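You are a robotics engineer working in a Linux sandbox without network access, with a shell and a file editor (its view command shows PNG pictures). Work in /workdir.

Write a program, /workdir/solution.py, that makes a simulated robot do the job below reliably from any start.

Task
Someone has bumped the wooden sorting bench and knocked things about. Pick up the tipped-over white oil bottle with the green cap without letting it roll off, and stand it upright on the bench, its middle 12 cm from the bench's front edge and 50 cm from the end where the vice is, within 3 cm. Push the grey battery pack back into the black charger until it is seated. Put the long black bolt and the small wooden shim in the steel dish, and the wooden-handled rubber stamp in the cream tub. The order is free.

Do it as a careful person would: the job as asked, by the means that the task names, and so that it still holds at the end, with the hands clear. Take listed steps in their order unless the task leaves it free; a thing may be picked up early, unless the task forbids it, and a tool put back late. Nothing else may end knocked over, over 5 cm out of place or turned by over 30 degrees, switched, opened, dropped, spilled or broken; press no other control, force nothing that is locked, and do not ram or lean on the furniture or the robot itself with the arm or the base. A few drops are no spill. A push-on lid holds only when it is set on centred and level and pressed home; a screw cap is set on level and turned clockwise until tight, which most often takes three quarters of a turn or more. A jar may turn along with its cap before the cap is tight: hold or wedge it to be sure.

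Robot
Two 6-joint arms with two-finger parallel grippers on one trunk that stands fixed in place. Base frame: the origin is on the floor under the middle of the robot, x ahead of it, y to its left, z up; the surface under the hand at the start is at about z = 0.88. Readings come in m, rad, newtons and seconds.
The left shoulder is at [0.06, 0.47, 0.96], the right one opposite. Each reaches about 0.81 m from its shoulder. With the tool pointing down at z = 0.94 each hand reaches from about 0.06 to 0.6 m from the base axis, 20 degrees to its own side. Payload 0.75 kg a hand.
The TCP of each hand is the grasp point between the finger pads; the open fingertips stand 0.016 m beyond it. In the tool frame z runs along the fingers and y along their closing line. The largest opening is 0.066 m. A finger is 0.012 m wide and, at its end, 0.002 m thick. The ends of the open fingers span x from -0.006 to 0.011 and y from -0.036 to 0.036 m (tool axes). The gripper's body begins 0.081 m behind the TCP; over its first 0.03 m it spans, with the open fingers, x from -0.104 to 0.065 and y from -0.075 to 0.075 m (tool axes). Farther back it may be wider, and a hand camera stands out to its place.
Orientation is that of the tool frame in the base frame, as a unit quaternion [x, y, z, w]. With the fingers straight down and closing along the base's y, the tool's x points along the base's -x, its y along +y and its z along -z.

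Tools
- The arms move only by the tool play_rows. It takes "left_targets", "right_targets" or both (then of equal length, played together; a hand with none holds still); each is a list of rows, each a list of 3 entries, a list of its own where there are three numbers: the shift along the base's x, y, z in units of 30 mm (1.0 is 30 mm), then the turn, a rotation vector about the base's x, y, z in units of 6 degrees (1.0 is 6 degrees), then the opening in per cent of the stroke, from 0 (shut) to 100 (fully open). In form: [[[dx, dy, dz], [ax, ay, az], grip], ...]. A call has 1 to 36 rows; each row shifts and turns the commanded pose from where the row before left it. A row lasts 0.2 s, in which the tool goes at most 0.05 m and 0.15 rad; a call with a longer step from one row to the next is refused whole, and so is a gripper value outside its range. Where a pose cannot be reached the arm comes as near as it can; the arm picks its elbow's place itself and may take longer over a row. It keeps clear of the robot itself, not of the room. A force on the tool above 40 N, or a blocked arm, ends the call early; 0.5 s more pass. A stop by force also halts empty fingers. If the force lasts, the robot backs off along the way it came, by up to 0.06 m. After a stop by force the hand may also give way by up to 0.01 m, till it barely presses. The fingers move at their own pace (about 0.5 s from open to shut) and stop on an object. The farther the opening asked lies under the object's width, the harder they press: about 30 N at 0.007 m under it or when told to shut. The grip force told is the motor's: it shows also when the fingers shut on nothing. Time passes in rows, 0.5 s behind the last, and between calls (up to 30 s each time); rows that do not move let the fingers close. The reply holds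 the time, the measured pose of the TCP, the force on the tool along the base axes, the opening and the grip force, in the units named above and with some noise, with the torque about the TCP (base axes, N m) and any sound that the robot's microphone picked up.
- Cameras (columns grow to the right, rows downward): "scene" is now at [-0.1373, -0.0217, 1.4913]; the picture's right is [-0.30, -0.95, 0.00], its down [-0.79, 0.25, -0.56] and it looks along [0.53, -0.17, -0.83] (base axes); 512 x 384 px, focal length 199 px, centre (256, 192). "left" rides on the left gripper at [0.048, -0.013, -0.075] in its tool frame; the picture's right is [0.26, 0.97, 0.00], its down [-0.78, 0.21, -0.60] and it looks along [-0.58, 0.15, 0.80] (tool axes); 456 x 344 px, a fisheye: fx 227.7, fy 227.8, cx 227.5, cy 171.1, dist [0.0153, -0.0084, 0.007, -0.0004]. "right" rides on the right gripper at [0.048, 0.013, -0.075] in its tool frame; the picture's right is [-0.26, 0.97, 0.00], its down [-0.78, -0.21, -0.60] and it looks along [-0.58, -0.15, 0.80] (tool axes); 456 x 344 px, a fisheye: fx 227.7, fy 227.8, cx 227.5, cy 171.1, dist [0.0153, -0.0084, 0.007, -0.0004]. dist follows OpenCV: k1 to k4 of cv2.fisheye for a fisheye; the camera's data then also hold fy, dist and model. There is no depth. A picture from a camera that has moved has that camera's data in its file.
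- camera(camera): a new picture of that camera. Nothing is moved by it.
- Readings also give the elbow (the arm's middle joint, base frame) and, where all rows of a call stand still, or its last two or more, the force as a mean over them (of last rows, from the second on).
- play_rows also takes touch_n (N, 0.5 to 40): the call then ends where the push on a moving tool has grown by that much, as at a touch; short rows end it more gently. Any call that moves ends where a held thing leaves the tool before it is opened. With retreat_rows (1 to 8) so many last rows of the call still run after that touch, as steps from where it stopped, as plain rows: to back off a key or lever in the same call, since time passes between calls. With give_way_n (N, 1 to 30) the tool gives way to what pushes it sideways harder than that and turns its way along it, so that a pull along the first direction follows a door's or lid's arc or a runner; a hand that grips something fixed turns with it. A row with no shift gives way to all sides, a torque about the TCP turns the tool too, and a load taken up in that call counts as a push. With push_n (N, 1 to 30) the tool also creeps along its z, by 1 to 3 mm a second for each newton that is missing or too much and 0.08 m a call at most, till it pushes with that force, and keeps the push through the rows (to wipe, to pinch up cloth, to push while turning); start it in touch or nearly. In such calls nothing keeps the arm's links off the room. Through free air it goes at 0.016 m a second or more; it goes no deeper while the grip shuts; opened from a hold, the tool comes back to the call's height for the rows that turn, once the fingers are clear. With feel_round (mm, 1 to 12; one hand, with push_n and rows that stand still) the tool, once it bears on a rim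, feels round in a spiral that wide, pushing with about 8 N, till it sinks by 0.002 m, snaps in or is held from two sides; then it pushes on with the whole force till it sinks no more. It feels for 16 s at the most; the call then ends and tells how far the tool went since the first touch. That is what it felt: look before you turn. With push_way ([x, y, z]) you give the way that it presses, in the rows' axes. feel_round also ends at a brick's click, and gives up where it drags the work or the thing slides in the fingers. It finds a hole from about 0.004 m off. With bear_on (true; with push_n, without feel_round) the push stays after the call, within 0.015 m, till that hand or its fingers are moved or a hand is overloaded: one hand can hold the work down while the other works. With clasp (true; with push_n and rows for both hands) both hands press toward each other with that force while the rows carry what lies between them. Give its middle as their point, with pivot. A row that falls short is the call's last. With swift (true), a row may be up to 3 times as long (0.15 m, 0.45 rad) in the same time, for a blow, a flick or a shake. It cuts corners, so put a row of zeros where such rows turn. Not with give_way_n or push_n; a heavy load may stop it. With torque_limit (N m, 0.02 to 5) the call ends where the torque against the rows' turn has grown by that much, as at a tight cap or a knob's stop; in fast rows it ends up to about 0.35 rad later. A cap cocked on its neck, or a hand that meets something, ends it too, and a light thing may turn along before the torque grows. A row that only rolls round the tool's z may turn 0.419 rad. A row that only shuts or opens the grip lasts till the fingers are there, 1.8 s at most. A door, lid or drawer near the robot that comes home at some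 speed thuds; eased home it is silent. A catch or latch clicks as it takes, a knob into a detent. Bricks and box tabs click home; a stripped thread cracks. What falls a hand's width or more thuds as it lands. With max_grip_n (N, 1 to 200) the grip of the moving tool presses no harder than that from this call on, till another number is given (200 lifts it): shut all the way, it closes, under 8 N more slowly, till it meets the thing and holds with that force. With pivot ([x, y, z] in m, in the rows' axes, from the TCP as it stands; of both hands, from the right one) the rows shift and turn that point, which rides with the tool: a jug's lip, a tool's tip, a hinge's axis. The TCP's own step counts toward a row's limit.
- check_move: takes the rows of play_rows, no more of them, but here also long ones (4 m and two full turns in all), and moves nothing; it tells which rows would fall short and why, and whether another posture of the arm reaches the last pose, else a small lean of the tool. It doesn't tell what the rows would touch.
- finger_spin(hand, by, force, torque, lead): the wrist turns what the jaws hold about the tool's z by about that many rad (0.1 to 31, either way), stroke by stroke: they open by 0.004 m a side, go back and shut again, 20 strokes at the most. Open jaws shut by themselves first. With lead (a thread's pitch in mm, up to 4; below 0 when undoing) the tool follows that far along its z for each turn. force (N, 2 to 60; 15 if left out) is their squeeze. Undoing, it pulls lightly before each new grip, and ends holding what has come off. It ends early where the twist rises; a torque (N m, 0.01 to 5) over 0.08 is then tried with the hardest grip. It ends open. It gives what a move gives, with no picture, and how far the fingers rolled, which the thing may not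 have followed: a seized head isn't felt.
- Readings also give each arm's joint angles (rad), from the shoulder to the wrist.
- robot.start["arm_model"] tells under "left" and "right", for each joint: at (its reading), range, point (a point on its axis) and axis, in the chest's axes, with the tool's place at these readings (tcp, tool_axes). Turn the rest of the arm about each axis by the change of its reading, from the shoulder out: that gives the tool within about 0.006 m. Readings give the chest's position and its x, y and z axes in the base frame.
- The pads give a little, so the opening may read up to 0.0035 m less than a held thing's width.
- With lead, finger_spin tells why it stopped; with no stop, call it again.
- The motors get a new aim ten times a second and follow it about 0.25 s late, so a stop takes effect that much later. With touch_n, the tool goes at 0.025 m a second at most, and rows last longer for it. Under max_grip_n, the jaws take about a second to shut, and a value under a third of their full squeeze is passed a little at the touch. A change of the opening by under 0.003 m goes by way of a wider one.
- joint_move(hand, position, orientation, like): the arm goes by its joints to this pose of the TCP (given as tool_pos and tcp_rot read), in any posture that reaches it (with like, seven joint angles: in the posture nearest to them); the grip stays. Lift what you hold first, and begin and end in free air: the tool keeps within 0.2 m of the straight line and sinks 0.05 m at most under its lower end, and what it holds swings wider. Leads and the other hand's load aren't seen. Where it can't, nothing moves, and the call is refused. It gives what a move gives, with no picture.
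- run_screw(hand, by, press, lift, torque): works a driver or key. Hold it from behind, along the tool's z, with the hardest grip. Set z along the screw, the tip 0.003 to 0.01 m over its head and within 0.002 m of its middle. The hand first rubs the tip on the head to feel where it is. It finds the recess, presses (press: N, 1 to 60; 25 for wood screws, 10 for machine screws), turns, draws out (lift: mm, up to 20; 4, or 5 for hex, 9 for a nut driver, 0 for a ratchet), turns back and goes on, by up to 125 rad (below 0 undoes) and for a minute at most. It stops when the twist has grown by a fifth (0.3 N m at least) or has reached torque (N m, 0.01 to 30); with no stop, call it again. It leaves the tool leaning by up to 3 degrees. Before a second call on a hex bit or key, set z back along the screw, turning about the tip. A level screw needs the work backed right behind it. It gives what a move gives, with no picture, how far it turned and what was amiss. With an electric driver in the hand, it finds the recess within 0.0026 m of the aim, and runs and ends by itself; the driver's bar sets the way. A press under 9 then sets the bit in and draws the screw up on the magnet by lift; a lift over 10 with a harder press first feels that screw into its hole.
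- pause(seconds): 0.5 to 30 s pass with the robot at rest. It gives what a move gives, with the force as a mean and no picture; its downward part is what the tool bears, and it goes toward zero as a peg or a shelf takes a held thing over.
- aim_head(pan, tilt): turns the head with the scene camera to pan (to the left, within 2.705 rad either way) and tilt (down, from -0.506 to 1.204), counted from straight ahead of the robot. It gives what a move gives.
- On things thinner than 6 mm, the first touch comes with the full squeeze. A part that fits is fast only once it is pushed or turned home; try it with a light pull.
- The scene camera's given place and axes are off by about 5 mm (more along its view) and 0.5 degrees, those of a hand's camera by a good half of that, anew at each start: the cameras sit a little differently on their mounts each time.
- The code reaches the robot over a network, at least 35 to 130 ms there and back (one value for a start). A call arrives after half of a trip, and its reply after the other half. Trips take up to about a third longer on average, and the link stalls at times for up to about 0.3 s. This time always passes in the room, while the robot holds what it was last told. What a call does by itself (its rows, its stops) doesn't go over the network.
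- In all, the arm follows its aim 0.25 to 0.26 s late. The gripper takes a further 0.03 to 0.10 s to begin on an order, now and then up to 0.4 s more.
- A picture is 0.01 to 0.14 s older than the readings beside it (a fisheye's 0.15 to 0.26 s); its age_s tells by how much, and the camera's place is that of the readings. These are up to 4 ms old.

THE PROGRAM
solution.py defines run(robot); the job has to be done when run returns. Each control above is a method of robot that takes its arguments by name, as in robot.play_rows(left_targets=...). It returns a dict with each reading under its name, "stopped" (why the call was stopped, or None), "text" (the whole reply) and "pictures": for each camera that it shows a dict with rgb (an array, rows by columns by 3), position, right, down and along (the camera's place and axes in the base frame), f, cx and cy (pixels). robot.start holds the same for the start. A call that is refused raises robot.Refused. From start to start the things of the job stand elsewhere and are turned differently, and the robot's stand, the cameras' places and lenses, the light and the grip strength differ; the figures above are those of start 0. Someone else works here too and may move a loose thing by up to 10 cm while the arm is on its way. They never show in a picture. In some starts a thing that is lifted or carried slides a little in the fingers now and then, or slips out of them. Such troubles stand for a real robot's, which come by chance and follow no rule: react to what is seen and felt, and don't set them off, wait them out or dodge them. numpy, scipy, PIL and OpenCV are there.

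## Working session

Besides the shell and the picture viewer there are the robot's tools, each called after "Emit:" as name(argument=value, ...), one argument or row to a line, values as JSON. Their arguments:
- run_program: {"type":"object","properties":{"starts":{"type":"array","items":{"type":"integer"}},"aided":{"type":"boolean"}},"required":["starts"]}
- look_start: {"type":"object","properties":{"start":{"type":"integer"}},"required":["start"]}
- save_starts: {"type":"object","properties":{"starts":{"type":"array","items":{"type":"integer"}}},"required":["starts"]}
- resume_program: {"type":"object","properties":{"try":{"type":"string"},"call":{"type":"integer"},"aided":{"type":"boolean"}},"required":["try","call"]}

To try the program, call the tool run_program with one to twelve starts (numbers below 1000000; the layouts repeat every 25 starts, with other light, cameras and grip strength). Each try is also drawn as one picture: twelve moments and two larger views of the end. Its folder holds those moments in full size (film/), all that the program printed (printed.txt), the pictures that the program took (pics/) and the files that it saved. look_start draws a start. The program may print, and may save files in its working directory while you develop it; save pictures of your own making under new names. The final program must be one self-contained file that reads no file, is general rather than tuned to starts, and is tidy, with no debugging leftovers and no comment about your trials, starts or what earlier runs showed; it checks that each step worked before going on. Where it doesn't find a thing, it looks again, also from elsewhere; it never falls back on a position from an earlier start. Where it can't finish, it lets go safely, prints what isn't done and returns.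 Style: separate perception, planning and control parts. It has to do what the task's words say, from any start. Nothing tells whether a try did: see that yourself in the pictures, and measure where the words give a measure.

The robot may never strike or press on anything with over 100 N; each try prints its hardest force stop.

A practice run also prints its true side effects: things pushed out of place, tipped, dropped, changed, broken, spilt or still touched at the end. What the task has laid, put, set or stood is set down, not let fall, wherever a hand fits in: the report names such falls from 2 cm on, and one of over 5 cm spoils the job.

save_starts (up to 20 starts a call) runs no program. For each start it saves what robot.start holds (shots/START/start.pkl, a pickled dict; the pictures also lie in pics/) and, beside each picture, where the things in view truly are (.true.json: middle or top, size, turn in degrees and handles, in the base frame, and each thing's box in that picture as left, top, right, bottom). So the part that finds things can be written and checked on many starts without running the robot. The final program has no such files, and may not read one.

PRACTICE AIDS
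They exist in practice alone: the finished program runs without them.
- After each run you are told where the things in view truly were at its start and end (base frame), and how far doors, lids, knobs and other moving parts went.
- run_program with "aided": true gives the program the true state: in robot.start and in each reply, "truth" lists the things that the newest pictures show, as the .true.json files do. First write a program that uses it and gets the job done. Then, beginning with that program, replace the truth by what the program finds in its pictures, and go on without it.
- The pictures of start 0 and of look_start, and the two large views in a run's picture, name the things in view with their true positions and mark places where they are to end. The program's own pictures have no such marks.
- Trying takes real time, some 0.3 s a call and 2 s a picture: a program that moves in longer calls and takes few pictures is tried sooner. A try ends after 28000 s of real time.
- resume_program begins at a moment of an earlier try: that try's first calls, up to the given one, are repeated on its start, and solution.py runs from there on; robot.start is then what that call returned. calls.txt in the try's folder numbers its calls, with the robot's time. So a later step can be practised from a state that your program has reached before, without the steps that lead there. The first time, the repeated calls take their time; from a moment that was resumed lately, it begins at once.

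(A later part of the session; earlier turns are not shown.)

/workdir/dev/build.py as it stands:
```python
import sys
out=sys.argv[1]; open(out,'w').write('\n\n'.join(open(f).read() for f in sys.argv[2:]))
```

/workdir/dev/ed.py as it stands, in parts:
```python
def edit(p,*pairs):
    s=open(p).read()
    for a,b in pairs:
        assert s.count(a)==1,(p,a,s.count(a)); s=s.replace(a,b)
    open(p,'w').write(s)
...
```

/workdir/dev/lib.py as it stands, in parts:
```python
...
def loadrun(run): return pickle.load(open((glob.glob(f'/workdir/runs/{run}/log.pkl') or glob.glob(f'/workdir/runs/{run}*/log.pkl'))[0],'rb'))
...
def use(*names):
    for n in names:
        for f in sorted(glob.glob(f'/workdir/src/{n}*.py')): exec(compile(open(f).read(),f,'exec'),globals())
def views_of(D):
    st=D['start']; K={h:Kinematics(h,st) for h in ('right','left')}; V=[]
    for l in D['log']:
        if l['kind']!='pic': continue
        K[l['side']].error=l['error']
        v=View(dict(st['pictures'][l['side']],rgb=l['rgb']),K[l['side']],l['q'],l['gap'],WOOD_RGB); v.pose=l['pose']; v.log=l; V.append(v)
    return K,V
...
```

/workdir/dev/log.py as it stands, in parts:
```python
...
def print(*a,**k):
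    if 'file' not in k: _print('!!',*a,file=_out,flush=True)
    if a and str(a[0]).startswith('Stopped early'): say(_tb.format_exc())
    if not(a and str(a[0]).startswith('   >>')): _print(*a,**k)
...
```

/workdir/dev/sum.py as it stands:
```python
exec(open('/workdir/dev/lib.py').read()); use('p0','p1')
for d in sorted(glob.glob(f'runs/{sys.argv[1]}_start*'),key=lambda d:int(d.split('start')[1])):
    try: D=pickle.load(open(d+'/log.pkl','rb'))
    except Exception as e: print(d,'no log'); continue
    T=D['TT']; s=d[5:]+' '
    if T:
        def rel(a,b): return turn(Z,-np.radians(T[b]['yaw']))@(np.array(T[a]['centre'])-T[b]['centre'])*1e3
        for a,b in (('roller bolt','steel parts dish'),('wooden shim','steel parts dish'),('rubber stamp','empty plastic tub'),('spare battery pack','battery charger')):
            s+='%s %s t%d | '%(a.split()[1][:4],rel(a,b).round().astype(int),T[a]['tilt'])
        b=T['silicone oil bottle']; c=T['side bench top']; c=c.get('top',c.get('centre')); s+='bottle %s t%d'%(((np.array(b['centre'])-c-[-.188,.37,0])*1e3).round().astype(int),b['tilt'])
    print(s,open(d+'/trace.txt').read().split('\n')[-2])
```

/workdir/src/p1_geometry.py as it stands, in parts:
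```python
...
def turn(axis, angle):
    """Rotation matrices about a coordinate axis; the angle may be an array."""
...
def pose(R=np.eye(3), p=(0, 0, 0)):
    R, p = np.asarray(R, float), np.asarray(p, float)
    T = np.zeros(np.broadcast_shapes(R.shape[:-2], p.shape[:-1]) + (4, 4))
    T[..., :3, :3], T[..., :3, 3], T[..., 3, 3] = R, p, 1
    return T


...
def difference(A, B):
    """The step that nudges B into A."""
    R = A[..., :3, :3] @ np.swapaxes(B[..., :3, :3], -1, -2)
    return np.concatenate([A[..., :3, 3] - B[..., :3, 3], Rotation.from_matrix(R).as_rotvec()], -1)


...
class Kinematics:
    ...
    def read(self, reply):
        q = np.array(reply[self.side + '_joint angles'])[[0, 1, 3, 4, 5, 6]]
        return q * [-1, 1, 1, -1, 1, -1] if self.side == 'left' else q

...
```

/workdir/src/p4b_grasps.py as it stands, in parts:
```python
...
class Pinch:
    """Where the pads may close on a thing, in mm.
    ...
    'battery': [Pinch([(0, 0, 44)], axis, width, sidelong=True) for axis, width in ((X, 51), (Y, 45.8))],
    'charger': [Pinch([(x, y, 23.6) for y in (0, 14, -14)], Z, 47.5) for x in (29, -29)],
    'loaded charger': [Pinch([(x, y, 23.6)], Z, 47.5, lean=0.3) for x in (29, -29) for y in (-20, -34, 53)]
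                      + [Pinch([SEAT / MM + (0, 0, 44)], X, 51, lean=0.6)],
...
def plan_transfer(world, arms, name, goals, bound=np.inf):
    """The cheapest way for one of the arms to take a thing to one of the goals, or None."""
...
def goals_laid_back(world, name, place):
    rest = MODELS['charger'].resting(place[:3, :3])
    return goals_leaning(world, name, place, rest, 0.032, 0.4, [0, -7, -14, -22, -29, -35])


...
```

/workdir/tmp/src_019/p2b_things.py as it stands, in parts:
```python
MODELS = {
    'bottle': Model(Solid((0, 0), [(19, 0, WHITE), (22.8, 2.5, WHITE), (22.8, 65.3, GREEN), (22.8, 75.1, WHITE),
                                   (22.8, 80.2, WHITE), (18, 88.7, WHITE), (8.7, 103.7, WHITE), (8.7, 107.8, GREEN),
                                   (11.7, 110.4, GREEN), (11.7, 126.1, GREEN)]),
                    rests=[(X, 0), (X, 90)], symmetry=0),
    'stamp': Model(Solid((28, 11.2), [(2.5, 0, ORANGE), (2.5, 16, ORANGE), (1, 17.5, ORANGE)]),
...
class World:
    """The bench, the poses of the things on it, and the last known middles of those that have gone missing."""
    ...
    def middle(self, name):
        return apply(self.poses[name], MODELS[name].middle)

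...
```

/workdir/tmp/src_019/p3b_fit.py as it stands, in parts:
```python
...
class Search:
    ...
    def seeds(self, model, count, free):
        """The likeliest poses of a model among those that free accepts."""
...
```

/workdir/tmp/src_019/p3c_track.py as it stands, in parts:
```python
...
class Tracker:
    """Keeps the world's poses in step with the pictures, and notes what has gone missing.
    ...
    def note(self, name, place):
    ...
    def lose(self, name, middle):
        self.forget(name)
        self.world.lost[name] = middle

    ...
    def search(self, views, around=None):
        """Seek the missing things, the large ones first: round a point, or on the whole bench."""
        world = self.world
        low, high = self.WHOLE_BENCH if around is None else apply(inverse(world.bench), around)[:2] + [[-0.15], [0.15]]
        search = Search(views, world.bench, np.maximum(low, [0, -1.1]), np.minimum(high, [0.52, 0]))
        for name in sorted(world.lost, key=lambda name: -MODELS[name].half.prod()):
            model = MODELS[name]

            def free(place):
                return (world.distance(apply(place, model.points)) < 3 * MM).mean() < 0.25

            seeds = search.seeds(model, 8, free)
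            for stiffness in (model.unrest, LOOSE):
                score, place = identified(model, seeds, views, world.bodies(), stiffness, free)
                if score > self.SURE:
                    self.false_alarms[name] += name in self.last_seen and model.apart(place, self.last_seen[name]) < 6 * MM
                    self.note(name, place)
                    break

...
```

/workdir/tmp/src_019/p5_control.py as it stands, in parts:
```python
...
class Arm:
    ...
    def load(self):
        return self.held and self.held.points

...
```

Emit:
run_program(
  starts=[29,54,79,85,104,110],
  aided=true,
)

```text
start 29: the program ran to its end; ended at 746 s after 312 calls; force stops 0; side effects: none; picture: runs/020_start29/film.png
truly, at the start (base frame, m): battery charger middle [0.67, -0.394, 0.92], turned 67.0 degrees; roller bolt middle [0.382, -0.055, 0.884], turned -90.0 degrees; steel parts dish middle [0.535, -0.092, 0.901], turned -20.0 degrees; wooden shim middle [0.316, -0.174, 0.89], turned -115.0 degrees; silicone oil bottle middle [0.344, -0.437, 0.902], turned 2.0 degrees; side bench top top [0.538, -0.52, 0.88], turned -90.0 degrees; rubber stamp middle [0.35, -0.32, 0.919], turned -90.0 degrees; empty plastic tub middle [0.321, 0.048, 0.91], turned 152.0 degrees; lid middle [0.344, -0.494, 0.902], turned 2.0 degrees; vice jaw middle [0.233, 0.22, 0.95], slid to -0.0 (shut 0.0, open 0.08); spare battery pack middle [0.29, -0.07, 0.907], turned -90.0 degrees; vice screw bar middle [0.158, 0.22, 0.926], turned to -0.0 degrees (shut 0.0, open 200.0); parts scale middle [0.548, -0.502, 0.889], turned -91.0 degrees; battery charger cord middle [0.659, -0.282, 0.916]
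truly, at the end (base frame, m): battery charger middle [0.655, -0.372, 0.92], turned 75.0 degrees; roller bolt middle [0.516, -0.102, 0.898], turned 165.0 degrees; steel parts dish middle [0.535, -0.092, 0.901], turned -20.0 degrees; wooden shim middle [0.535, -0.091, 0.904], turned -105.0 degrees; silicone oil bottle middle [0.349, -0.153, 0.941], turned 150.0 degrees; side bench top top [0.538, -0.52, 0.88], turned -90.0 degrees; rubber stamp middle [0.321, 0.046, 0.923], turned 35.0 degrees; empty plastic tub middle [0.321, 0.048, 0.91], turned 151.0 degrees; ink pad middle [0.31, -0.68, 0.888], turned -90.0 degrees; motor test switch middle [0.43, -0.8, 0.951], turned to 0.0 degrees (shut 0.0, open 60.0); parts scale tare button middle [0.462, -0.556, 0.899], slid to -0.0 (shut 0.0, open 0.002)
truly, parts that move: vice jaw slides from 0 (shut) to 80 (open) mm: -0 at the start, -0 to -0 on the way, -0 at the end; vice screw bar turns from 0 (shut) to 200 (open) degrees: -0 at the start, -0 to -0 on the way, -0 at the end; motor test switch turns from 0 (shut) to 60 (open) degrees: 0 at the start, 0 to 0 on the way, 0 at the end; second left small parts cabinet drawer slides from 0 (shut) to 125 (open) mm: 0 at the start, 0 to 0 on the way, 0 at the end; second second small parts cabinet drawer slides from 0 (shut) to 125 (open) mm: 0 at the start, 0 to 0 on the way, 0 at the end; top left small parts cabinet drawer slides from 0 (shut) to 125 (open) mm: 0 at the start, 0 to 0 on the way, 0 at the end; top second small parts cabinet drawer slides from 0 (shut) to 125 (open) mm: 0 at the start, 0 to 0 on the way, 0 at the end; third left small parts cabinet drawer slides from 0 (shut) to 125 (open) mm: 0 at the start, 0 to 0 on the way, 0 at the end

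start 54: the program ran to its end; ended at 742 s after 317 calls; force stops 0; side effects: none; picture: runs/020_start54/film.png
truly, at the start (base frame, m): battery charger middle [0.67, -0.393, 0.92], turned 67.0 degrees; roller bolt middle [0.382, -0.055, 0.884], turned -90.0 degrees; steel parts dish middle [0.535, -0.092, 0.901], turned -20.0 degrees; wooden shim middle [0.316, -0.174, 0.89], turned -115.0 degrees; silicone oil bottle middle [0.344, -0.437, 0.902], turned 2.0 degrees; side bench top top [0.538, -0.52, 0.88], turned -90.0 degrees; rubber stamp middle [0.35, -0.319, 0.919], turned -90.0 degrees; empty plastic tub middle [0.321, 0.048, 0.91], turned 152.0 degrees; lid middle [0.344, -0.494, 0.902], turned 2.0 degrees; spare battery pack middle [0.29, -0.07, 0.907], turned -90.0 degrees; vice jaw middle [0.233, 0.22, 0.95], slid to -0.0 (shut 0.0, open 0.08); vice screw bar middle [0.158, 0.22, 0.926], turned to -0.0 degrees (shut 0.0, open 200.0); parts scale middle [0.549, -0.502, 0.889], turned -91.0 degrees; battery charger cord middle [0.659, -0.282, 0.916]
truly, at the end (base frame, m): battery charger middle [0.657, -0.377, 0.921], turned 65.0 degrees; roller bolt middle [0.539, -0.091, 0.898], turned 169.0 degrees; steel parts dish middle [0.535, -0.092, 0.901], turned -20.0 degrees; wooden shim middle [0.529, -0.077, 0.909], turned -158.0 degrees; silicone oil bottle middle [0.351, -0.153, 0.941], turned 149.0 degrees; side bench top top [0.538, -0.52, 0.88], turned -90.0 degrees; rubber stamp middle [0.323, 0.049, 0.923], turned -27.0 degrees; empty plastic tub middle [0.321, 0.048, 0.91], turned 152.0 degrees; ink pad middle [0.31, -0.68, 0.888], turned -90.0 degrees; motor test switch middle [0.43, -0.8, 0.951], turned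 to 0.0 degrees (shut 0.0, open 60.0); parts scale tare button middle [0.462, -0.555, 0.899], slid to -0.0 (shut 0.0, open 0.002)
truly, parts that move: vice jaw slides from 0 (shut) to 80 (open) mm: -0 at the start, -0 to -0 on the way, -0 at the end; vice screw bar turns from 0 (shut) to 200 (open) degrees: -0 at the start, -0 to -0 on the way, -0 at the end; motor test switch turns from 0 (shut) to 60 (open) degrees: 0 at the start, 0 to 0 on the way, 0 at the end; second second small parts cabinet drawer slides from 0 (shut) to 125 (open) mm: 0 at the start, 0 to 0 on the way, 0 at the end; second left small parts cabinet drawer slides from 0 (shut) to 125 (open) mm: 0 at the start, 0 to 0 on the way, 0 at the end; top second small parts cabinet drawer slides from 0 (shut) to 125 (open) mm: 0 at the start, 0 to 0 on the way, 0 at the end; top left small parts cabinet drawer slides from 0 (shut) to 125 (open) mm: 0 at the start, 0 to 0 on the way, 0 at the end; third second small parts cabinet drawer slides from 0 (shut) to 125 (open) mm: 0 at the start, 0 to 0 on the way, 0 at the end
Starting the step afresh: the dish is not where it was.

start 79: the program ran to its end; ended at 1184 s after 492 calls; force stops 0; side effects: charger was pushed out of place; picture: runs/020_start79/film.png
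truly, at the start (base frame, m): battery charger middle [0.67, -0.393, 0.92], turned 67.0 degrees; roller bolt middle [0.382, -0.055, 0.884], turned -90.0 degrees; steel parts dish middle [0.535, -0.092, 0.901], turned -20.0 degrees; wooden shim middle [0.316, -0.174, 0.89], turned -115.0 degrees; silicone oil bottle middle [0.344, -0.437, 0.902], turned 2.0 degrees; side bench top top [0.538, -0.52, 0.88], turned -90.0 degrees; rubber stamp middle [0.35, -0.319, 0.919], turned -90.0 degrees; empty plastic tub middle [0.321, 0.048, 0.91], turned 152.0 degrees; lid middle [0.344, -0.494, 0.902], turned 2.0 degrees; vice jaw middle [0.233, 0.22, 0.95], slid to -0.0 (shut 0.0, open 0.08); parts scale middle [0.549, -0.502, 0.889], turned -91.0 degrees; vice screw bar middle [0.158, 0.22, 0.926], turned to -0.0 degrees (shut 0.0, open 200.0); spare battery pack middle [0.29, -0.07, 0.907], turned -90.0 degrees; battery charger cord middle [0.659, -0.282, 0.916]; ink pad middle [0.31, -0.68, 0.888], turned -90.0 degrees; battery charger plug middle [0.727, -0.25, 0.942], turned -90.0 degrees
truly, at the end (base frame, m): battery charger middle [0.664, -0.348, 0.927], turned 65.0 degrees; roller bolt middle [0.536, -0.09, 0.898], turned 100.0 degrees; steel parts dish middle [0.535, -0.092, 0.901], turned -20.0 degrees; wooden shim middle [0.554, -0.093, 0.91], turned 85.0 degrees; silicone oil bottle middle [0.35, -0.154, 0.941], turned 165.0 degrees; side bench top top [0.538, -0.52, 0.88], turned -90.0 degrees; rubber stamp middle [0.32, 0.047, 0.923], turned 2.0 degrees; empty plastic tub middle [0.321, 0.048, 0.91], turned 152.0 degrees; ink pad middle [0.31, -0.68, 0.888], turned -90.0 degrees; motor test switch middle [0.43, -0.8, 0.951], turned to 0.0 degrees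 (shut 0.0, open 60.0); parts scale tare button middle [0.462, -0.555, 0.899], slid to -0.0 (shut 0.0, open 0.002)
truly, parts that move: vice jaw slides from 0 (shut) to 80 (open) mm: -0 at the start, -0 to -0 on the way, -0 at the end; vice screw bar turns from 0 (shut) to 200 (open) degrees: -0 at the start, -0 to -0 on the way, -0 at the end; motor test switch turns from 0 (shut) to 60 (open) degrees: 0 at the start, 0 to 0 on the way, 0 at the end; second left small parts cabinet drawer slides from 0 (shut) to 125 (open) mm: 0 at the start, 0 to 0 on the way, 0 at the end; second second small parts cabinet drawer slides from 0 (shut) to 125 (open) mm: 0 at the start, 0 to 0 on the way, 0 at the end; top left small parts cabinet drawer slides from 0 (shut) to 125 (open) mm: 0 at the start, 0 to 0 on the way, 0 at the end; top second small parts cabinet drawer slides from 0 (shut) to 125 (open) mm: 0 at the start, 0 to 0 on the way, 0 at the end; third left small parts cabinet drawer slides from 0 (shut) to 125 (open) mm: 0 at the start, 0 to 0 on the way, 0 at the end
Starting the step afresh: the charger is not where it was.
Not done: the charger laid back as it was found.

start 85: the program ran to its end; ended at 947 s after 415 calls; force stops 0; side effects: none; picture: runs/020_start85/film.png
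truly, at the start (base frame, m): battery charger middle [0.688, -0.333, 0.92], turned 63.0 degrees; roller bolt middle [0.432, -0.005, 0.884], turned -90.0 degrees; steel parts dish middle [0.655, -0.061, 0.901], turned -48.0 degrees; wooden shim middle [0.352, -0.108, 0.89], turned -28.0 degrees; silicone oil bottle middle [0.394, -0.387, 0.902], turned 2.0 degrees; side bench top top [0.588, -0.47, 0.88], turned -90.0 degrees; rubber stamp middle [0.4, -0.269, 0.919], turned -90.0 degrees; empty plastic tub middle [0.501, 0.111, 0.91], turned 87.0 degrees; vice jaw middle [0.283, 0.27, 0.95], slid to -0.0 (shut 0.0, open 0.08); ink pad middle [0.36, -0.63, 0.888], turned -90.0 degrees; vice screw bar middle [0.208, 0.27, 0.926], turned to -0.0 degrees (shut 0.0, open 200.0); motor test switch middle [0.48, -0.75, 0.951], turned to 0.0 degrees (shut 0.0, open 60.0); lid middle [0.394, -0.444, 0.902], turned 2.0 degrees
truly, at the end (base frame, m): battery charger middle [0.688, -0.322, 0.92], turned 69.0 degrees; steel parts dish middle [0.655, -0.061, 0.901], turned -48.0 degrees; wooden shim middle [0.66, -0.067, 0.904], turned -147.0 degrees; silicone oil bottle middle [0.402, -0.1, 0.941], turned 89.0 degrees; side bench top top [0.588, -0.47, 0.88], turned -90.0 degrees; rubber stamp middle [0.5, 0.114, 0.923], turned 15.0 degrees; empty plastic tub middle [0.501, 0.111, 0.91], turned 87.0 degrees; ink pad middle [0.36, -0.63, 0.888], turned -90.0 degrees; motor test switch middle [0.48, -0.75, 0.951], turned to 0.0 degrees (shut 0.0, open 60.0); parts scale tare button middle [0.513, -0.505, 0.899], slid to -0.0 (shut 0.0, open 0.002); vice jaw middle [0.283, 0.27, 0.95], slid to -0.0 (shut 0.0, open 0.08)
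truly, parts that move: vice jaw slides from 0 (shut) to 80 (open) mm: -0 at the start, -0 to -0 on the way, -0 at the end; vice screw bar turns from 0 (shut) to 200 (open) degrees: -0 at the start, -0 to -0 on the way, -0 at the end; motor test switch turns from 0 (shut) to 60 (open) degrees: 0 at the start, 0 to 0 on the way, 0 at the end; second left small parts cabinet drawer slides from 0 (shut) to 125 (open) mm: 0 at the start, 0 to 0 on the way, 0 at the end; top left small parts cabinet drawer slides from 0 (shut) to 125 (open) mm: 0 at the start, 0 to 0 on the way, 0 at the end; second second small parts cabinet drawer slides from 0 (shut) to 125 (open) mm: 0 at the start, 0 to 0 on the way, 0 at the end; top second small parts cabinet drawer slides from 0 (shut) to 125 (open) mm: 0 at the start, 0 to 0 on the way, 0 at the end; left side bench drawer slides from 0 (shut) to 385 (open) mm: 0 at the start, 0 to 0 on the way, 0 at the end
Starting the step afresh: the socket is not felt where it is seen.
Starting the step afresh: the charger is not where it was.

start 104: the program ran to its end; ended at 1190 s after 493 calls; force stops 0; side effects: charger was pushed out of place; picture: runs/020_start104/film.png
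truly, at the start (base frame, m): battery charger middle [0.67, -0.393, 0.92], turned 67.0 degrees; roller bolt middle [0.382, -0.055, 0.884], turned -90.0 degrees; steel parts dish middle [0.535, -0.092, 0.901], turned -20.0 degrees; wooden shim middle [0.316, -0.174, 0.89], turned -115.0 degrees; silicone oil bottle middle [0.344, -0.437, 0.902], turned 2.0 degrees; side bench top top [0.538, -0.52, 0.88], turned -90.0 degrees; rubber stamp middle [0.35, -0.319, 0.919], turned -90.0 degrees; empty plastic tub middle [0.321, 0.048, 0.91], turned 152.0 degrees; spare battery pack middle [0.29, -0.07, 0.907], turned -90.0 degrees; vice jaw middle [0.233, 0.22, 0.95], slid to -0.0 (shut 0.0, open 0.08); lid middle [0.344, -0.494, 0.902], turned 2.0 degrees; vice screw bar middle [0.158, 0.22, 0.926], turned to -0.0 degrees (shut 0.0, open 200.0); parts scale middle [0.549, -0.502, 0.889], turned -91.0 degrees; battery charger cord middle [0.659, -0.282, 0.916]
truly, at the end (base frame, m): battery charger middle [0.666, -0.348, 0.926], turned 68.0 degrees; roller bolt middle [0.532, 0.006, 0.898], turned 137.0 degrees; steel parts dish middle [0.528, 0.006, 0.901], turned -22.0 degrees; wooden shim middle [0.531, 0.001, 0.912], turned -121.0 degrees; silicone oil bottle middle [0.348, -0.152, 0.941], turned 180.0 degrees; side bench top top [0.538, -0.52, 0.88], turned -90.0 degrees; rubber stamp middle [0.322, 0.048, 0.923], turned 18.0 degrees; empty plastic tub middle [0.321, 0.048, 0.91], turned 152.0 degrees; ink pad middle [0.31, -0.68, 0.888], turned -90.0 degrees; motor test switch middle [0.43, -0.8, 0.951], turned to 0.0 degrees (shut 0.0, open 60.0); parts scale tare button middle [0.462, -0.555, 0.899], slid to -0.0 (shut 0.0, open 0.002)
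truly, parts that move: vice jaw slides from 0 (shut) to 80 (open) mm: -0 at the start, -0 to -0 on the way, -0 at the end; vice screw bar turns from 0 (shut) to 200 (open) degrees: -0 at the start, -0 to -0 on the way, -0 at the end; motor test switch turns from 0 (shut) to 60 (open) degrees: 0 at the start, 0 to 0 on the way, 0 at the end; second left small parts cabinet drawer slides from 0 (shut) to 125 (open) mm: 0 at the start, 0 to 0 on the way, 0 at the end; second second small parts cabinet drawer slides from 0 (shut) to 125 (open) mm: 0 at the start, 0 to 0 on the way, 0 at the end; top left small parts cabinet drawer slides from 0 (shut) to 125 (open) mm: 0 at the start, 0 to 0 on the way, 0 at the end; top second small parts cabinet drawer slides from 0 (shut) to 125 (open) mm: 0 at the start, 0 to 0 on the way, 0 at the end; third left small parts cabinet drawer slides from 0 (shut) to 125 (open) mm: 0 at the start, 0 to 0 on the way, 0 at the end
Starting the step afresh: the dish is not where it was.
Starting the step afresh: the charger is not where it was.
Not done: the charger laid back as it was found.

start 110: the program ran to its end; ended at 701 s after 275 calls; force stops 0; side effects: none; picture: runs/020_start110/film.png
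truly, at the start (base frame, m): battery charger middle [0.688, -0.333, 0.92], turned 63.0 degrees; roller bolt middle [0.432, -0.005, 0.884], turned -90.0 degrees; steel parts dish middle [0.655, -0.061, 0.901], turned -48.0 degrees; wooden shim middle [0.352, -0.108, 0.89], turned -28.0 degrees; silicone oil bottle middle [0.394, -0.387, 0.902], turned 2.0 degrees; side bench top top [0.588, -0.47, 0.88], turned -90.0 degrees; rubber stamp middle [0.4, -0.269, 0.919], turned -90.0 degrees; empty plastic tub middle [0.501, 0.111, 0.91], turned 87.0 degrees; vice jaw middle [0.283, 0.27, 0.95], slid to -0.0 (shut 0.0, open 0.08); ink pad middle [0.36, -0.63, 0.888], turned -90.0 degrees; vice screw bar middle [0.208, 0.27, 0.926], turned to -0.0 degrees (shut 0.0, open 200.0); motor test switch middle [0.48, -0.75, 0.951], turned to 0.0 degrees (shut 0.0, open 60.0)
truly, at the end (base frame, m): battery charger middle [0.688, -0.324, 0.921], turned 65.0 degrees; steel parts dish middle [0.655, -0.061, 0.901], turned -48.0 degrees; wooden shim middle [0.66, -0.068, 0.904], turned -147.0 degrees; silicone oil bottle middle [0.4, -0.103, 0.941], turned 150.0 degrees; side bench top top [0.588, -0.47, 0.88], turned -90.0 degrees; rubber stamp middle [0.466, 0.037, 0.923], turned 150.0 degrees; empty plastic tub middle [0.465, 0.037, 0.91], turned 88.0 degrees; ink pad middle [0.36, -0.63, 0.888], turned -90.0 degrees; motor test switch middle [0.48, -0.75, 0.951], turned to 0.0 degrees (shut 0.0, open 60.0); parts scale tare button middle [0.513, -0.505, 0.899], slid to -0.0 (shut 0.0, open 0.002); vice jaw middle [0.283, 0.27, 0.95], slid to -0.0 (shut 0.0, open 0.08)
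truly, parts that move: vice jaw slides from 0 (shut) to 80 (open) mm: -0 at the start, -0 to -0 on the way, -0 at the end; vice screw bar turns from 0 (shut) to 200 (open) degrees: -0 at the start, -0 to -0 on the way, -0 at the end; motor test switch turns from 0 (shut) to 60 (open) degrees: 0 at the start, 0 to 0 on the way, 0 at the end; second left small parts cabinet drawer slides from 0 (shut) to 125 (open) mm: 0 at the start, 0 to 0 on the way, 0 at the end; top left small parts cabinet drawer slides from 0 (shut) to 125 (open) mm: 0 at the start, 0 to 0 on the way, 0 at the end; second second small parts cabinet drawer slides from 0 (shut) to 125 (open) mm: 0 at the start, 0 to 0 on the way, 0 at the end; top second small parts cabinet drawer slides from 0 (shut) to 125 (open) mm: 0 at the start, 0 to 0 on the way, 0 at the end; top right small parts cabinet drawer slides from 0 (shut) to 125 (open) mm: 0 at the start, 0 to 0 on the way, 0 at the end
Starting the step afresh: the tub is not where it was.
```

```bash
cd /workdir; python3 dev/sum.py 020; for s in 79 104; do echo == $s; grep -v "look #\|   held \|inspect\|\] plan$" runs/020_start$s/trace.txt | sed -n '/heard: snap/,$p' | cut -c1-140; done; grep -h "search.*loaded" runs/020_start{29,54,85,110}/trace.txt; python3 - <<'EOF'
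import pickle
for s in (79,104):
    D=pickle.load(open(f'/workdir/runs/020_start{s}/log.pkl','rb')); print(D['TT']['battery charger'], len([l for l in D['log'] if l['kind']=='pic']))
EOF
```

```text
020_start29 bolt [-14 -16  -3] t87 | shim [0 1 3] t0 | stam [-1  2 13] t0 | batt [-18  24   0] t90 | bottle [-1 -3 61] t0 calls 312 pics 116 real 547 t 746.3
020_start54 bolt [ 3  2 -3] t87 | shim [-11  12   8] t8 | stam [-1 -2 13] t0 | batt [-22  19   1] t88 | bottle [ 1 -3 61] t0 calls 317 pics 119 real 549 t 741.9
020_start79 bolt [ 0  2 -3] t86 | shim [18  6  9] t7 | stam [ 0  1 13] t0 | batt [-19  20  13] t55 | bottle [ 0 -4 61] t0 calls 492 pics 191 real 824 t 1184.3
020_start85 bolt [-43 -18  -2] t86 | shim [8 0 3] t0 | stam [ 3  1 13] t0 | batt [-21  23   0] t90 | bottle [ 2  0 61] t0 calls 415 pics 138 real 692 t 946.8
020_start104 bolt [ 4  1 -3] t86 | shim [ 5 -4 11] t10 | stam [-1  0 13] t0 | batt [-18  21  14] t54 | bottle [-2 -2 61] t0 calls 493 pics 196 real 819 t 1189.6
020_start110 bolt [ -7 -11  -3] t86 | shim [ 9 -1  3] t0 | stam [ 0 -1 13] t0 | batt [-23  20   1] t88 | bottle [ 0 -3 61] t0 calls 275 pics 98 real 553 t 701.4
== 79
   <279 play_rows> None | ['heard: snap']
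[280 t=620] release right
   confirm battery 3.5 mm score 0.61
   plan loaded charger right  cost 6.1 tilt 20 60 q2 0.86 1.73 open 63
   confirm loaded charger 3.0 mm score 0.68
   plan loaded charger right  cost 6.0 tilt 20 60 q2 0.88 1.72 open 66
[291 t=644] roll right
[291 t=644] grip right
[303 t=677] release right
   search 4 False {'loaded charger': None}
   search 20 True {'loaded charger': None}
   search 20 True {'loaded charger': None}
   search 4 False {'loaded charger': None}
   search 20 True {'loaded charger': None}
   search 20 True {'loaded charger': None}
[491 t=1165] free_hands
!! Not done: the charger laid back as it was found.
calls 492 pics 191 real 824 t 1184.3
== 104
   <282 play_rows> None | ['heard: snap']
[283 t=654] release right
   confirm battery 1.8 mm score 0.71
   plan loaded charger right  cost 6.2 tilt 20 60 q2 0.85 1.74 open 63
   confirm loaded charger 1.5 mm score 0.60
   plan loaded charger right  cost 6.2 tilt 20 60 q2 0.87 1.74 open 63
[294 t=676] roll right
[294 t=676] grip right
[304 t=704] release right
   search 4 False {'loaded charger': None}
   search 20 True {'loaded charger': None}
   search 20 True {'loaded charger': None}
   search 4 False {'loaded charger': None}
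   search 20 True {'loaded charger': None}
   search 20 True {'loaded charger': None}
[492 t=1170] free_hands
!! Not done: the charger laid back as it was found.
calls 493 pics 196 real 819 t 1189.6
   search 4 False {'loaded charger': None}
   search 20 True {'loaded charger': ([0.649, -0.389, 0.919], 0.68)}
   search 4 False {'loaded charger': None}
   search 20 True {'loaded charger': ([0.652, -0.393, 0.921], 0.69)}
   search 4 False {'loaded charger': None}
   search 20 True {'loaded charger': ([0.683, -0.332, 0.919], 0.73)}
   search 4 False {'loaded charger': ([0.682, -0.332, 0.921], 0.67)}
{'name': 'battery charger', 'centre': [0.664, -0.348, 0.927], 'size': [0.08, 0.125, 0.048], 'yaw': 65.0, 'tilt': 55, 'foot_top_z': [0.88, 0.973]} 191
{'name': 'battery charger', 'centre': [0.666, -0.348, 0.926], 'size': [0.08, 0.125, 0.048], 'yaw': 68.0, 'tilt': 54, 'foot_top_z': [0.88, 0.973]} 196
```

```bash
cd /workdir; python3 - <<'EOF'
exec(open('dev/ed.py').read())
edit('src/p4b_grasps.py',
("[0, -7, -14, -22, -29, -35]","[0, -7, -14, -21, -27]"),
("""    'charger': [Pinch([(x, y, 23.6) for y in (0, 14, -14)], Z, 47.5) for x in (29, -29)],
    'loaded charger': [Pinch([(x, y, 23.6)], Z, 47.5, lean=0.3) for x in (29, -29) for y in (-20, -34, 53)]""",
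"""    'charger': [Pinch([(x, y, 23.6) for y in (0, 14, -14)], Z, 47.5, lean=0.8) for x in (29, -29)],
    'loaded charger': [Pinch([(x, y, 23.6)], Z, 47.5, lean=0.8) for x in (29, -29) for y in (-20, -34, 53)]"""))
edit('src/p3c_track.py',
("""            seeds = search.seeds(model, 8, free)
""","""            seeds = search.seeds(model, 8, free) + ([self.last_seen[name]] if name in self.last_seen else [])
"""))
EOF
python3 dev/t_right.py 019_start29 019_start35 019_start54 019_start60 015_start4 020_start79 020_start104 020_start85| cut -c1-170
cat > dev/t_lean.py <<'EOF'
exec(open('/workdir/dev/lib.py').read()); use('p0','p1','p2','p3','p4')
for run in sys.argv[1:]:
    D=loadrun(run); P=[l for l in D['log'] if l['kind']=='pic']; n='loaded charger'
    i=max(i for i,l in enumerate(P) if n in l.get('poses',{})); K,V=views_of(dict(D,log=P[i+1:i+5]))
    T0=[l for l in P if 'charger' in l.get('poses',{})][0]['poses']['charger']
    W=World(D['bench']); W.poses=dict(P[i]['poses']); G=goals_laid_back(W,n,T0); T=Tracker(W)
    T1=W.poses[n]; side=np.sign(T0[2,0]); t=D['TT']['battery charger']
    R=T0[:3,:3]@turn(Y,side*np.radians(35)); guess=pose(R,np.array(t['centre'])+[.004,-.004,0]-R@MODELS['charger'].middle)
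    T.note(n,guess); m=W.middle(n); T.lose(n,m); T.search(V,m); print(run,n in W.poses and np.degrees(np.arccos(W.poses[n][2,2])))
    if n in W.poses:
        p=plan_transfer(W,K.values(),n,goals_laid_back(W,n,T0)); print(p and (p.cost,p.held.width,difference(p.goal,T0)))
EOF
python3 dev/t_lean.py 020_start79 020_start104
```

```text
019_start29 0.9913756248664356
    charger 544 right cost 4.5 tilt 45 65 q2 1.37 1.03 low 1 room 9 15 t 0.2 off [ -21.4    14.68  -16.66 -910.74  358.75  197.9 ] q3 -0.73 -1.15 path room 15 q4 0.77
    loaded charger 826 right cost 17.6 tilt 16 67 q2 0.66 1.71 low 2 room 6 -2 t 2.1 off [  -0.83   29.66   -2.41 -418.05  217.47   -2.26] q3 0.25 1.66 path room -2 q4 0.
019_start35 0.9181385125037823
    charger 1115 right cost 4.6 tilt 55 67 q2 1.21 0.88 low 1 room 9 18 t 0.1 off [  -5.61    3.97  -13.53 -790.82  332.56  230.87] q3 -1.01 -1.20 path room 18 q4 0.90
    loaded charger 1840 right cost 9.2 tilt 25 65 q2 0.79 1.44 low 2 room 6 3 t 1.1 off [  13.39   29.31   -3.17 -410.68  231.05   -4.71] q3 0.29 1.44 path room 3 q4 0.75
019_start54 0.9992488534742756
    charger 549 right cost 4.4 tilt 45 65 q2 1.37 0.98 low 1 room 9 14 t 0.1 off [ -12.88   14.71  -17.57 -912.71  358.55  201.61] q3 -0.73 -1.15 path room 14 q4 0.77
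    loaded charger 884 right cost 24.9 tilt 35 70 q2 0.82 1.89 low 2 room 7 -1 t 1.5 off [  -0.79   61.64   -3.36 -417.44  218.64   -1.09] q3 0.60 2.52 path room -1 q4 0.
019_start60 0.9172798611669929
    charger 1060 right cost 4.9 tilt 40 67 q2 0.94 0.86 low 0 room 9 7 t 0.1 off [  -20.21    -0.08   -20.45 -1028.93   277.24   463.33] q3 -0.59 -1.19 path room 7 q4 1.0
    loaded charger 1722 right cost 9.1 tilt 25 64 q2 0.74 1.41 low 1 room 6 4 t 0.6 off [  17.98   29.25   -4.28 -409.94  232.4    -2.92] q3 0.31 1.40 path room 4 q4 0.75
015_start4 0.8890363446646259
    charger 537 right cost 4.5 tilt 45 65 q2 1.36 1.02 low 1 room 9 15 t 0.1 off [ -21.53   14.74  -16.15 -895.26  364.09  200.32] q3 -0.74 -1.15 path room 15 q4 0.79
    loaded charger 760 right cost 13.7 tilt 29 65 q2 0.75 1.56 low 2 room 6 3 t 0.5 off [  -0.72   34.12   -2.18 -416.63  220.11   -6.09] q3 0.51 1.45 path room 3 q4 0.90
020_start79 0.9934917294440072
    charger 556 right cost 4.5 tilt 45 65 q2 1.35 0.98 low 1 room 9 15 t 0.3 off [ -13.01   14.77  -16.43 -884.92  355.99  205.56] q3 -0.74 -1.15 path room 15 q4 0.80
    loaded charger 842 right cost 13.4 tilt 15 66 q2 0.65 1.72 low 1 room 5 0 t 1.3 off [  -0.73   29.49   -3.52 -416.13  221.1    -3.59] q3 -0.05 1.67 path room 0 q4 0.6
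020_start104 0.9918559449020018
    charger 539 right cost 4.5 tilt 45 65 q2 1.36 0.96 low 1 room 9 15 t 0.1 off [ -12.89   14.7   -16.57 -886.78  360.11  196.81] q3 -0.74 -1.14 path room 15 q4 0.80
    loaded charger 817 right cost 14.1 tilt 40 73 q2 1.36 1.91 low 1 room 7 5 t 1.4 off [   3.49   41.58   -3.09 -386.46  272.02 -263.57] q3 -0.51 -2.41 path room 5 q4 0.
020_start85 0.997656665494424
    charger 1015 right cost 5.2 tilt 55 67 q2 1.21 0.79 low 1 room 9 18 t 0.1 off [   2.79    4.07  -12.97 -796.6   339.75  238.37] q3 -1.01 -1.19 path room 18 q4 0.90
    loaded charger 1647 right cost 10.8 tilt 40 72 q2 0.93 1.63 low 2 room 7 7 t 0.5 off [  31.3    31.81   -2.09 -375.63  286.79 -261.99] q3 -0.49 -2.13 path room 7 q4 0
020_start79 54.85170695941104
(np.float64(7.777205862019157), 0.0475, array([ 0.  ,  0.02,  0.  , -0.11,  0.06, -0.  ]))
020_start104 54.22435611528407
(np.float64(8.00002928469124), 0.0475, array([ 0.  ,  0.02,  0.  , -0.11,  0.06, -0.  ]))
```

```bash
cd /workdir; ls; wc -l src/*; ls dev; ls runs | tail -20; cat dev/mk.sh
```

```text
dev
pics
runs
shots
solution.py
src
start0
tmp
tools_view.py
    17 src/p0_head.py
   209 src/p1_geometry.py
   226 src/p2a_solids.py
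   103 src/p2b_things.py
   339 src/p3a_calibration.py
   239 src/p3b_fit.py
   119 src/p3c_track.py
   103 src/p4a_paths.py
   316 src/p4b_grasps.py
   153 src/p5_control.py
   557 src/p6_job.py
  2381 total
an1.py
an2.py
an3.py
an4.py
an5.py
an6.py
an7.py
ba0.py
base.py
boot.py
build.py
carve.py
colours.py
core0.py
crops.py
data.py
drop.py
ed.py
ex1.py
ex10.py
ex2.py
ex3.py
ex4.py
ex5.py
ex6.py
ex7.py
ex8.py
ex9.py
lib.py
log.py
meas.py
mk.sh
mont.py
opt.py
shapes.py
show.py
sum.py
t1.py
t_abs.py
t_held.py
t_lay.py
t_lean.py
t_plan.py
t_reach.py
t_right.py
t_search.py
t_seat.py
t_sides.py
t_stops.py
t_swing.py
t_true.py
tmp_models.py
tmp_plan.py
truthpose.py
016_start18
016_start4
017_start19
017_start20
017_start21
017_start22
017_start23
017_start24
018_start10
018_start4
019_start29
019_start35
019_start54
019_start60
020_start104
020_start110
020_start29
020_start54
020_start79
020_start85
#!/bin/sh
cd /workdir; python3 dev/build.py solution.py src/p* "$@" && python3 -c "import ast;ast.parse(open('solution.py').read())" && wc -l solution.py
```

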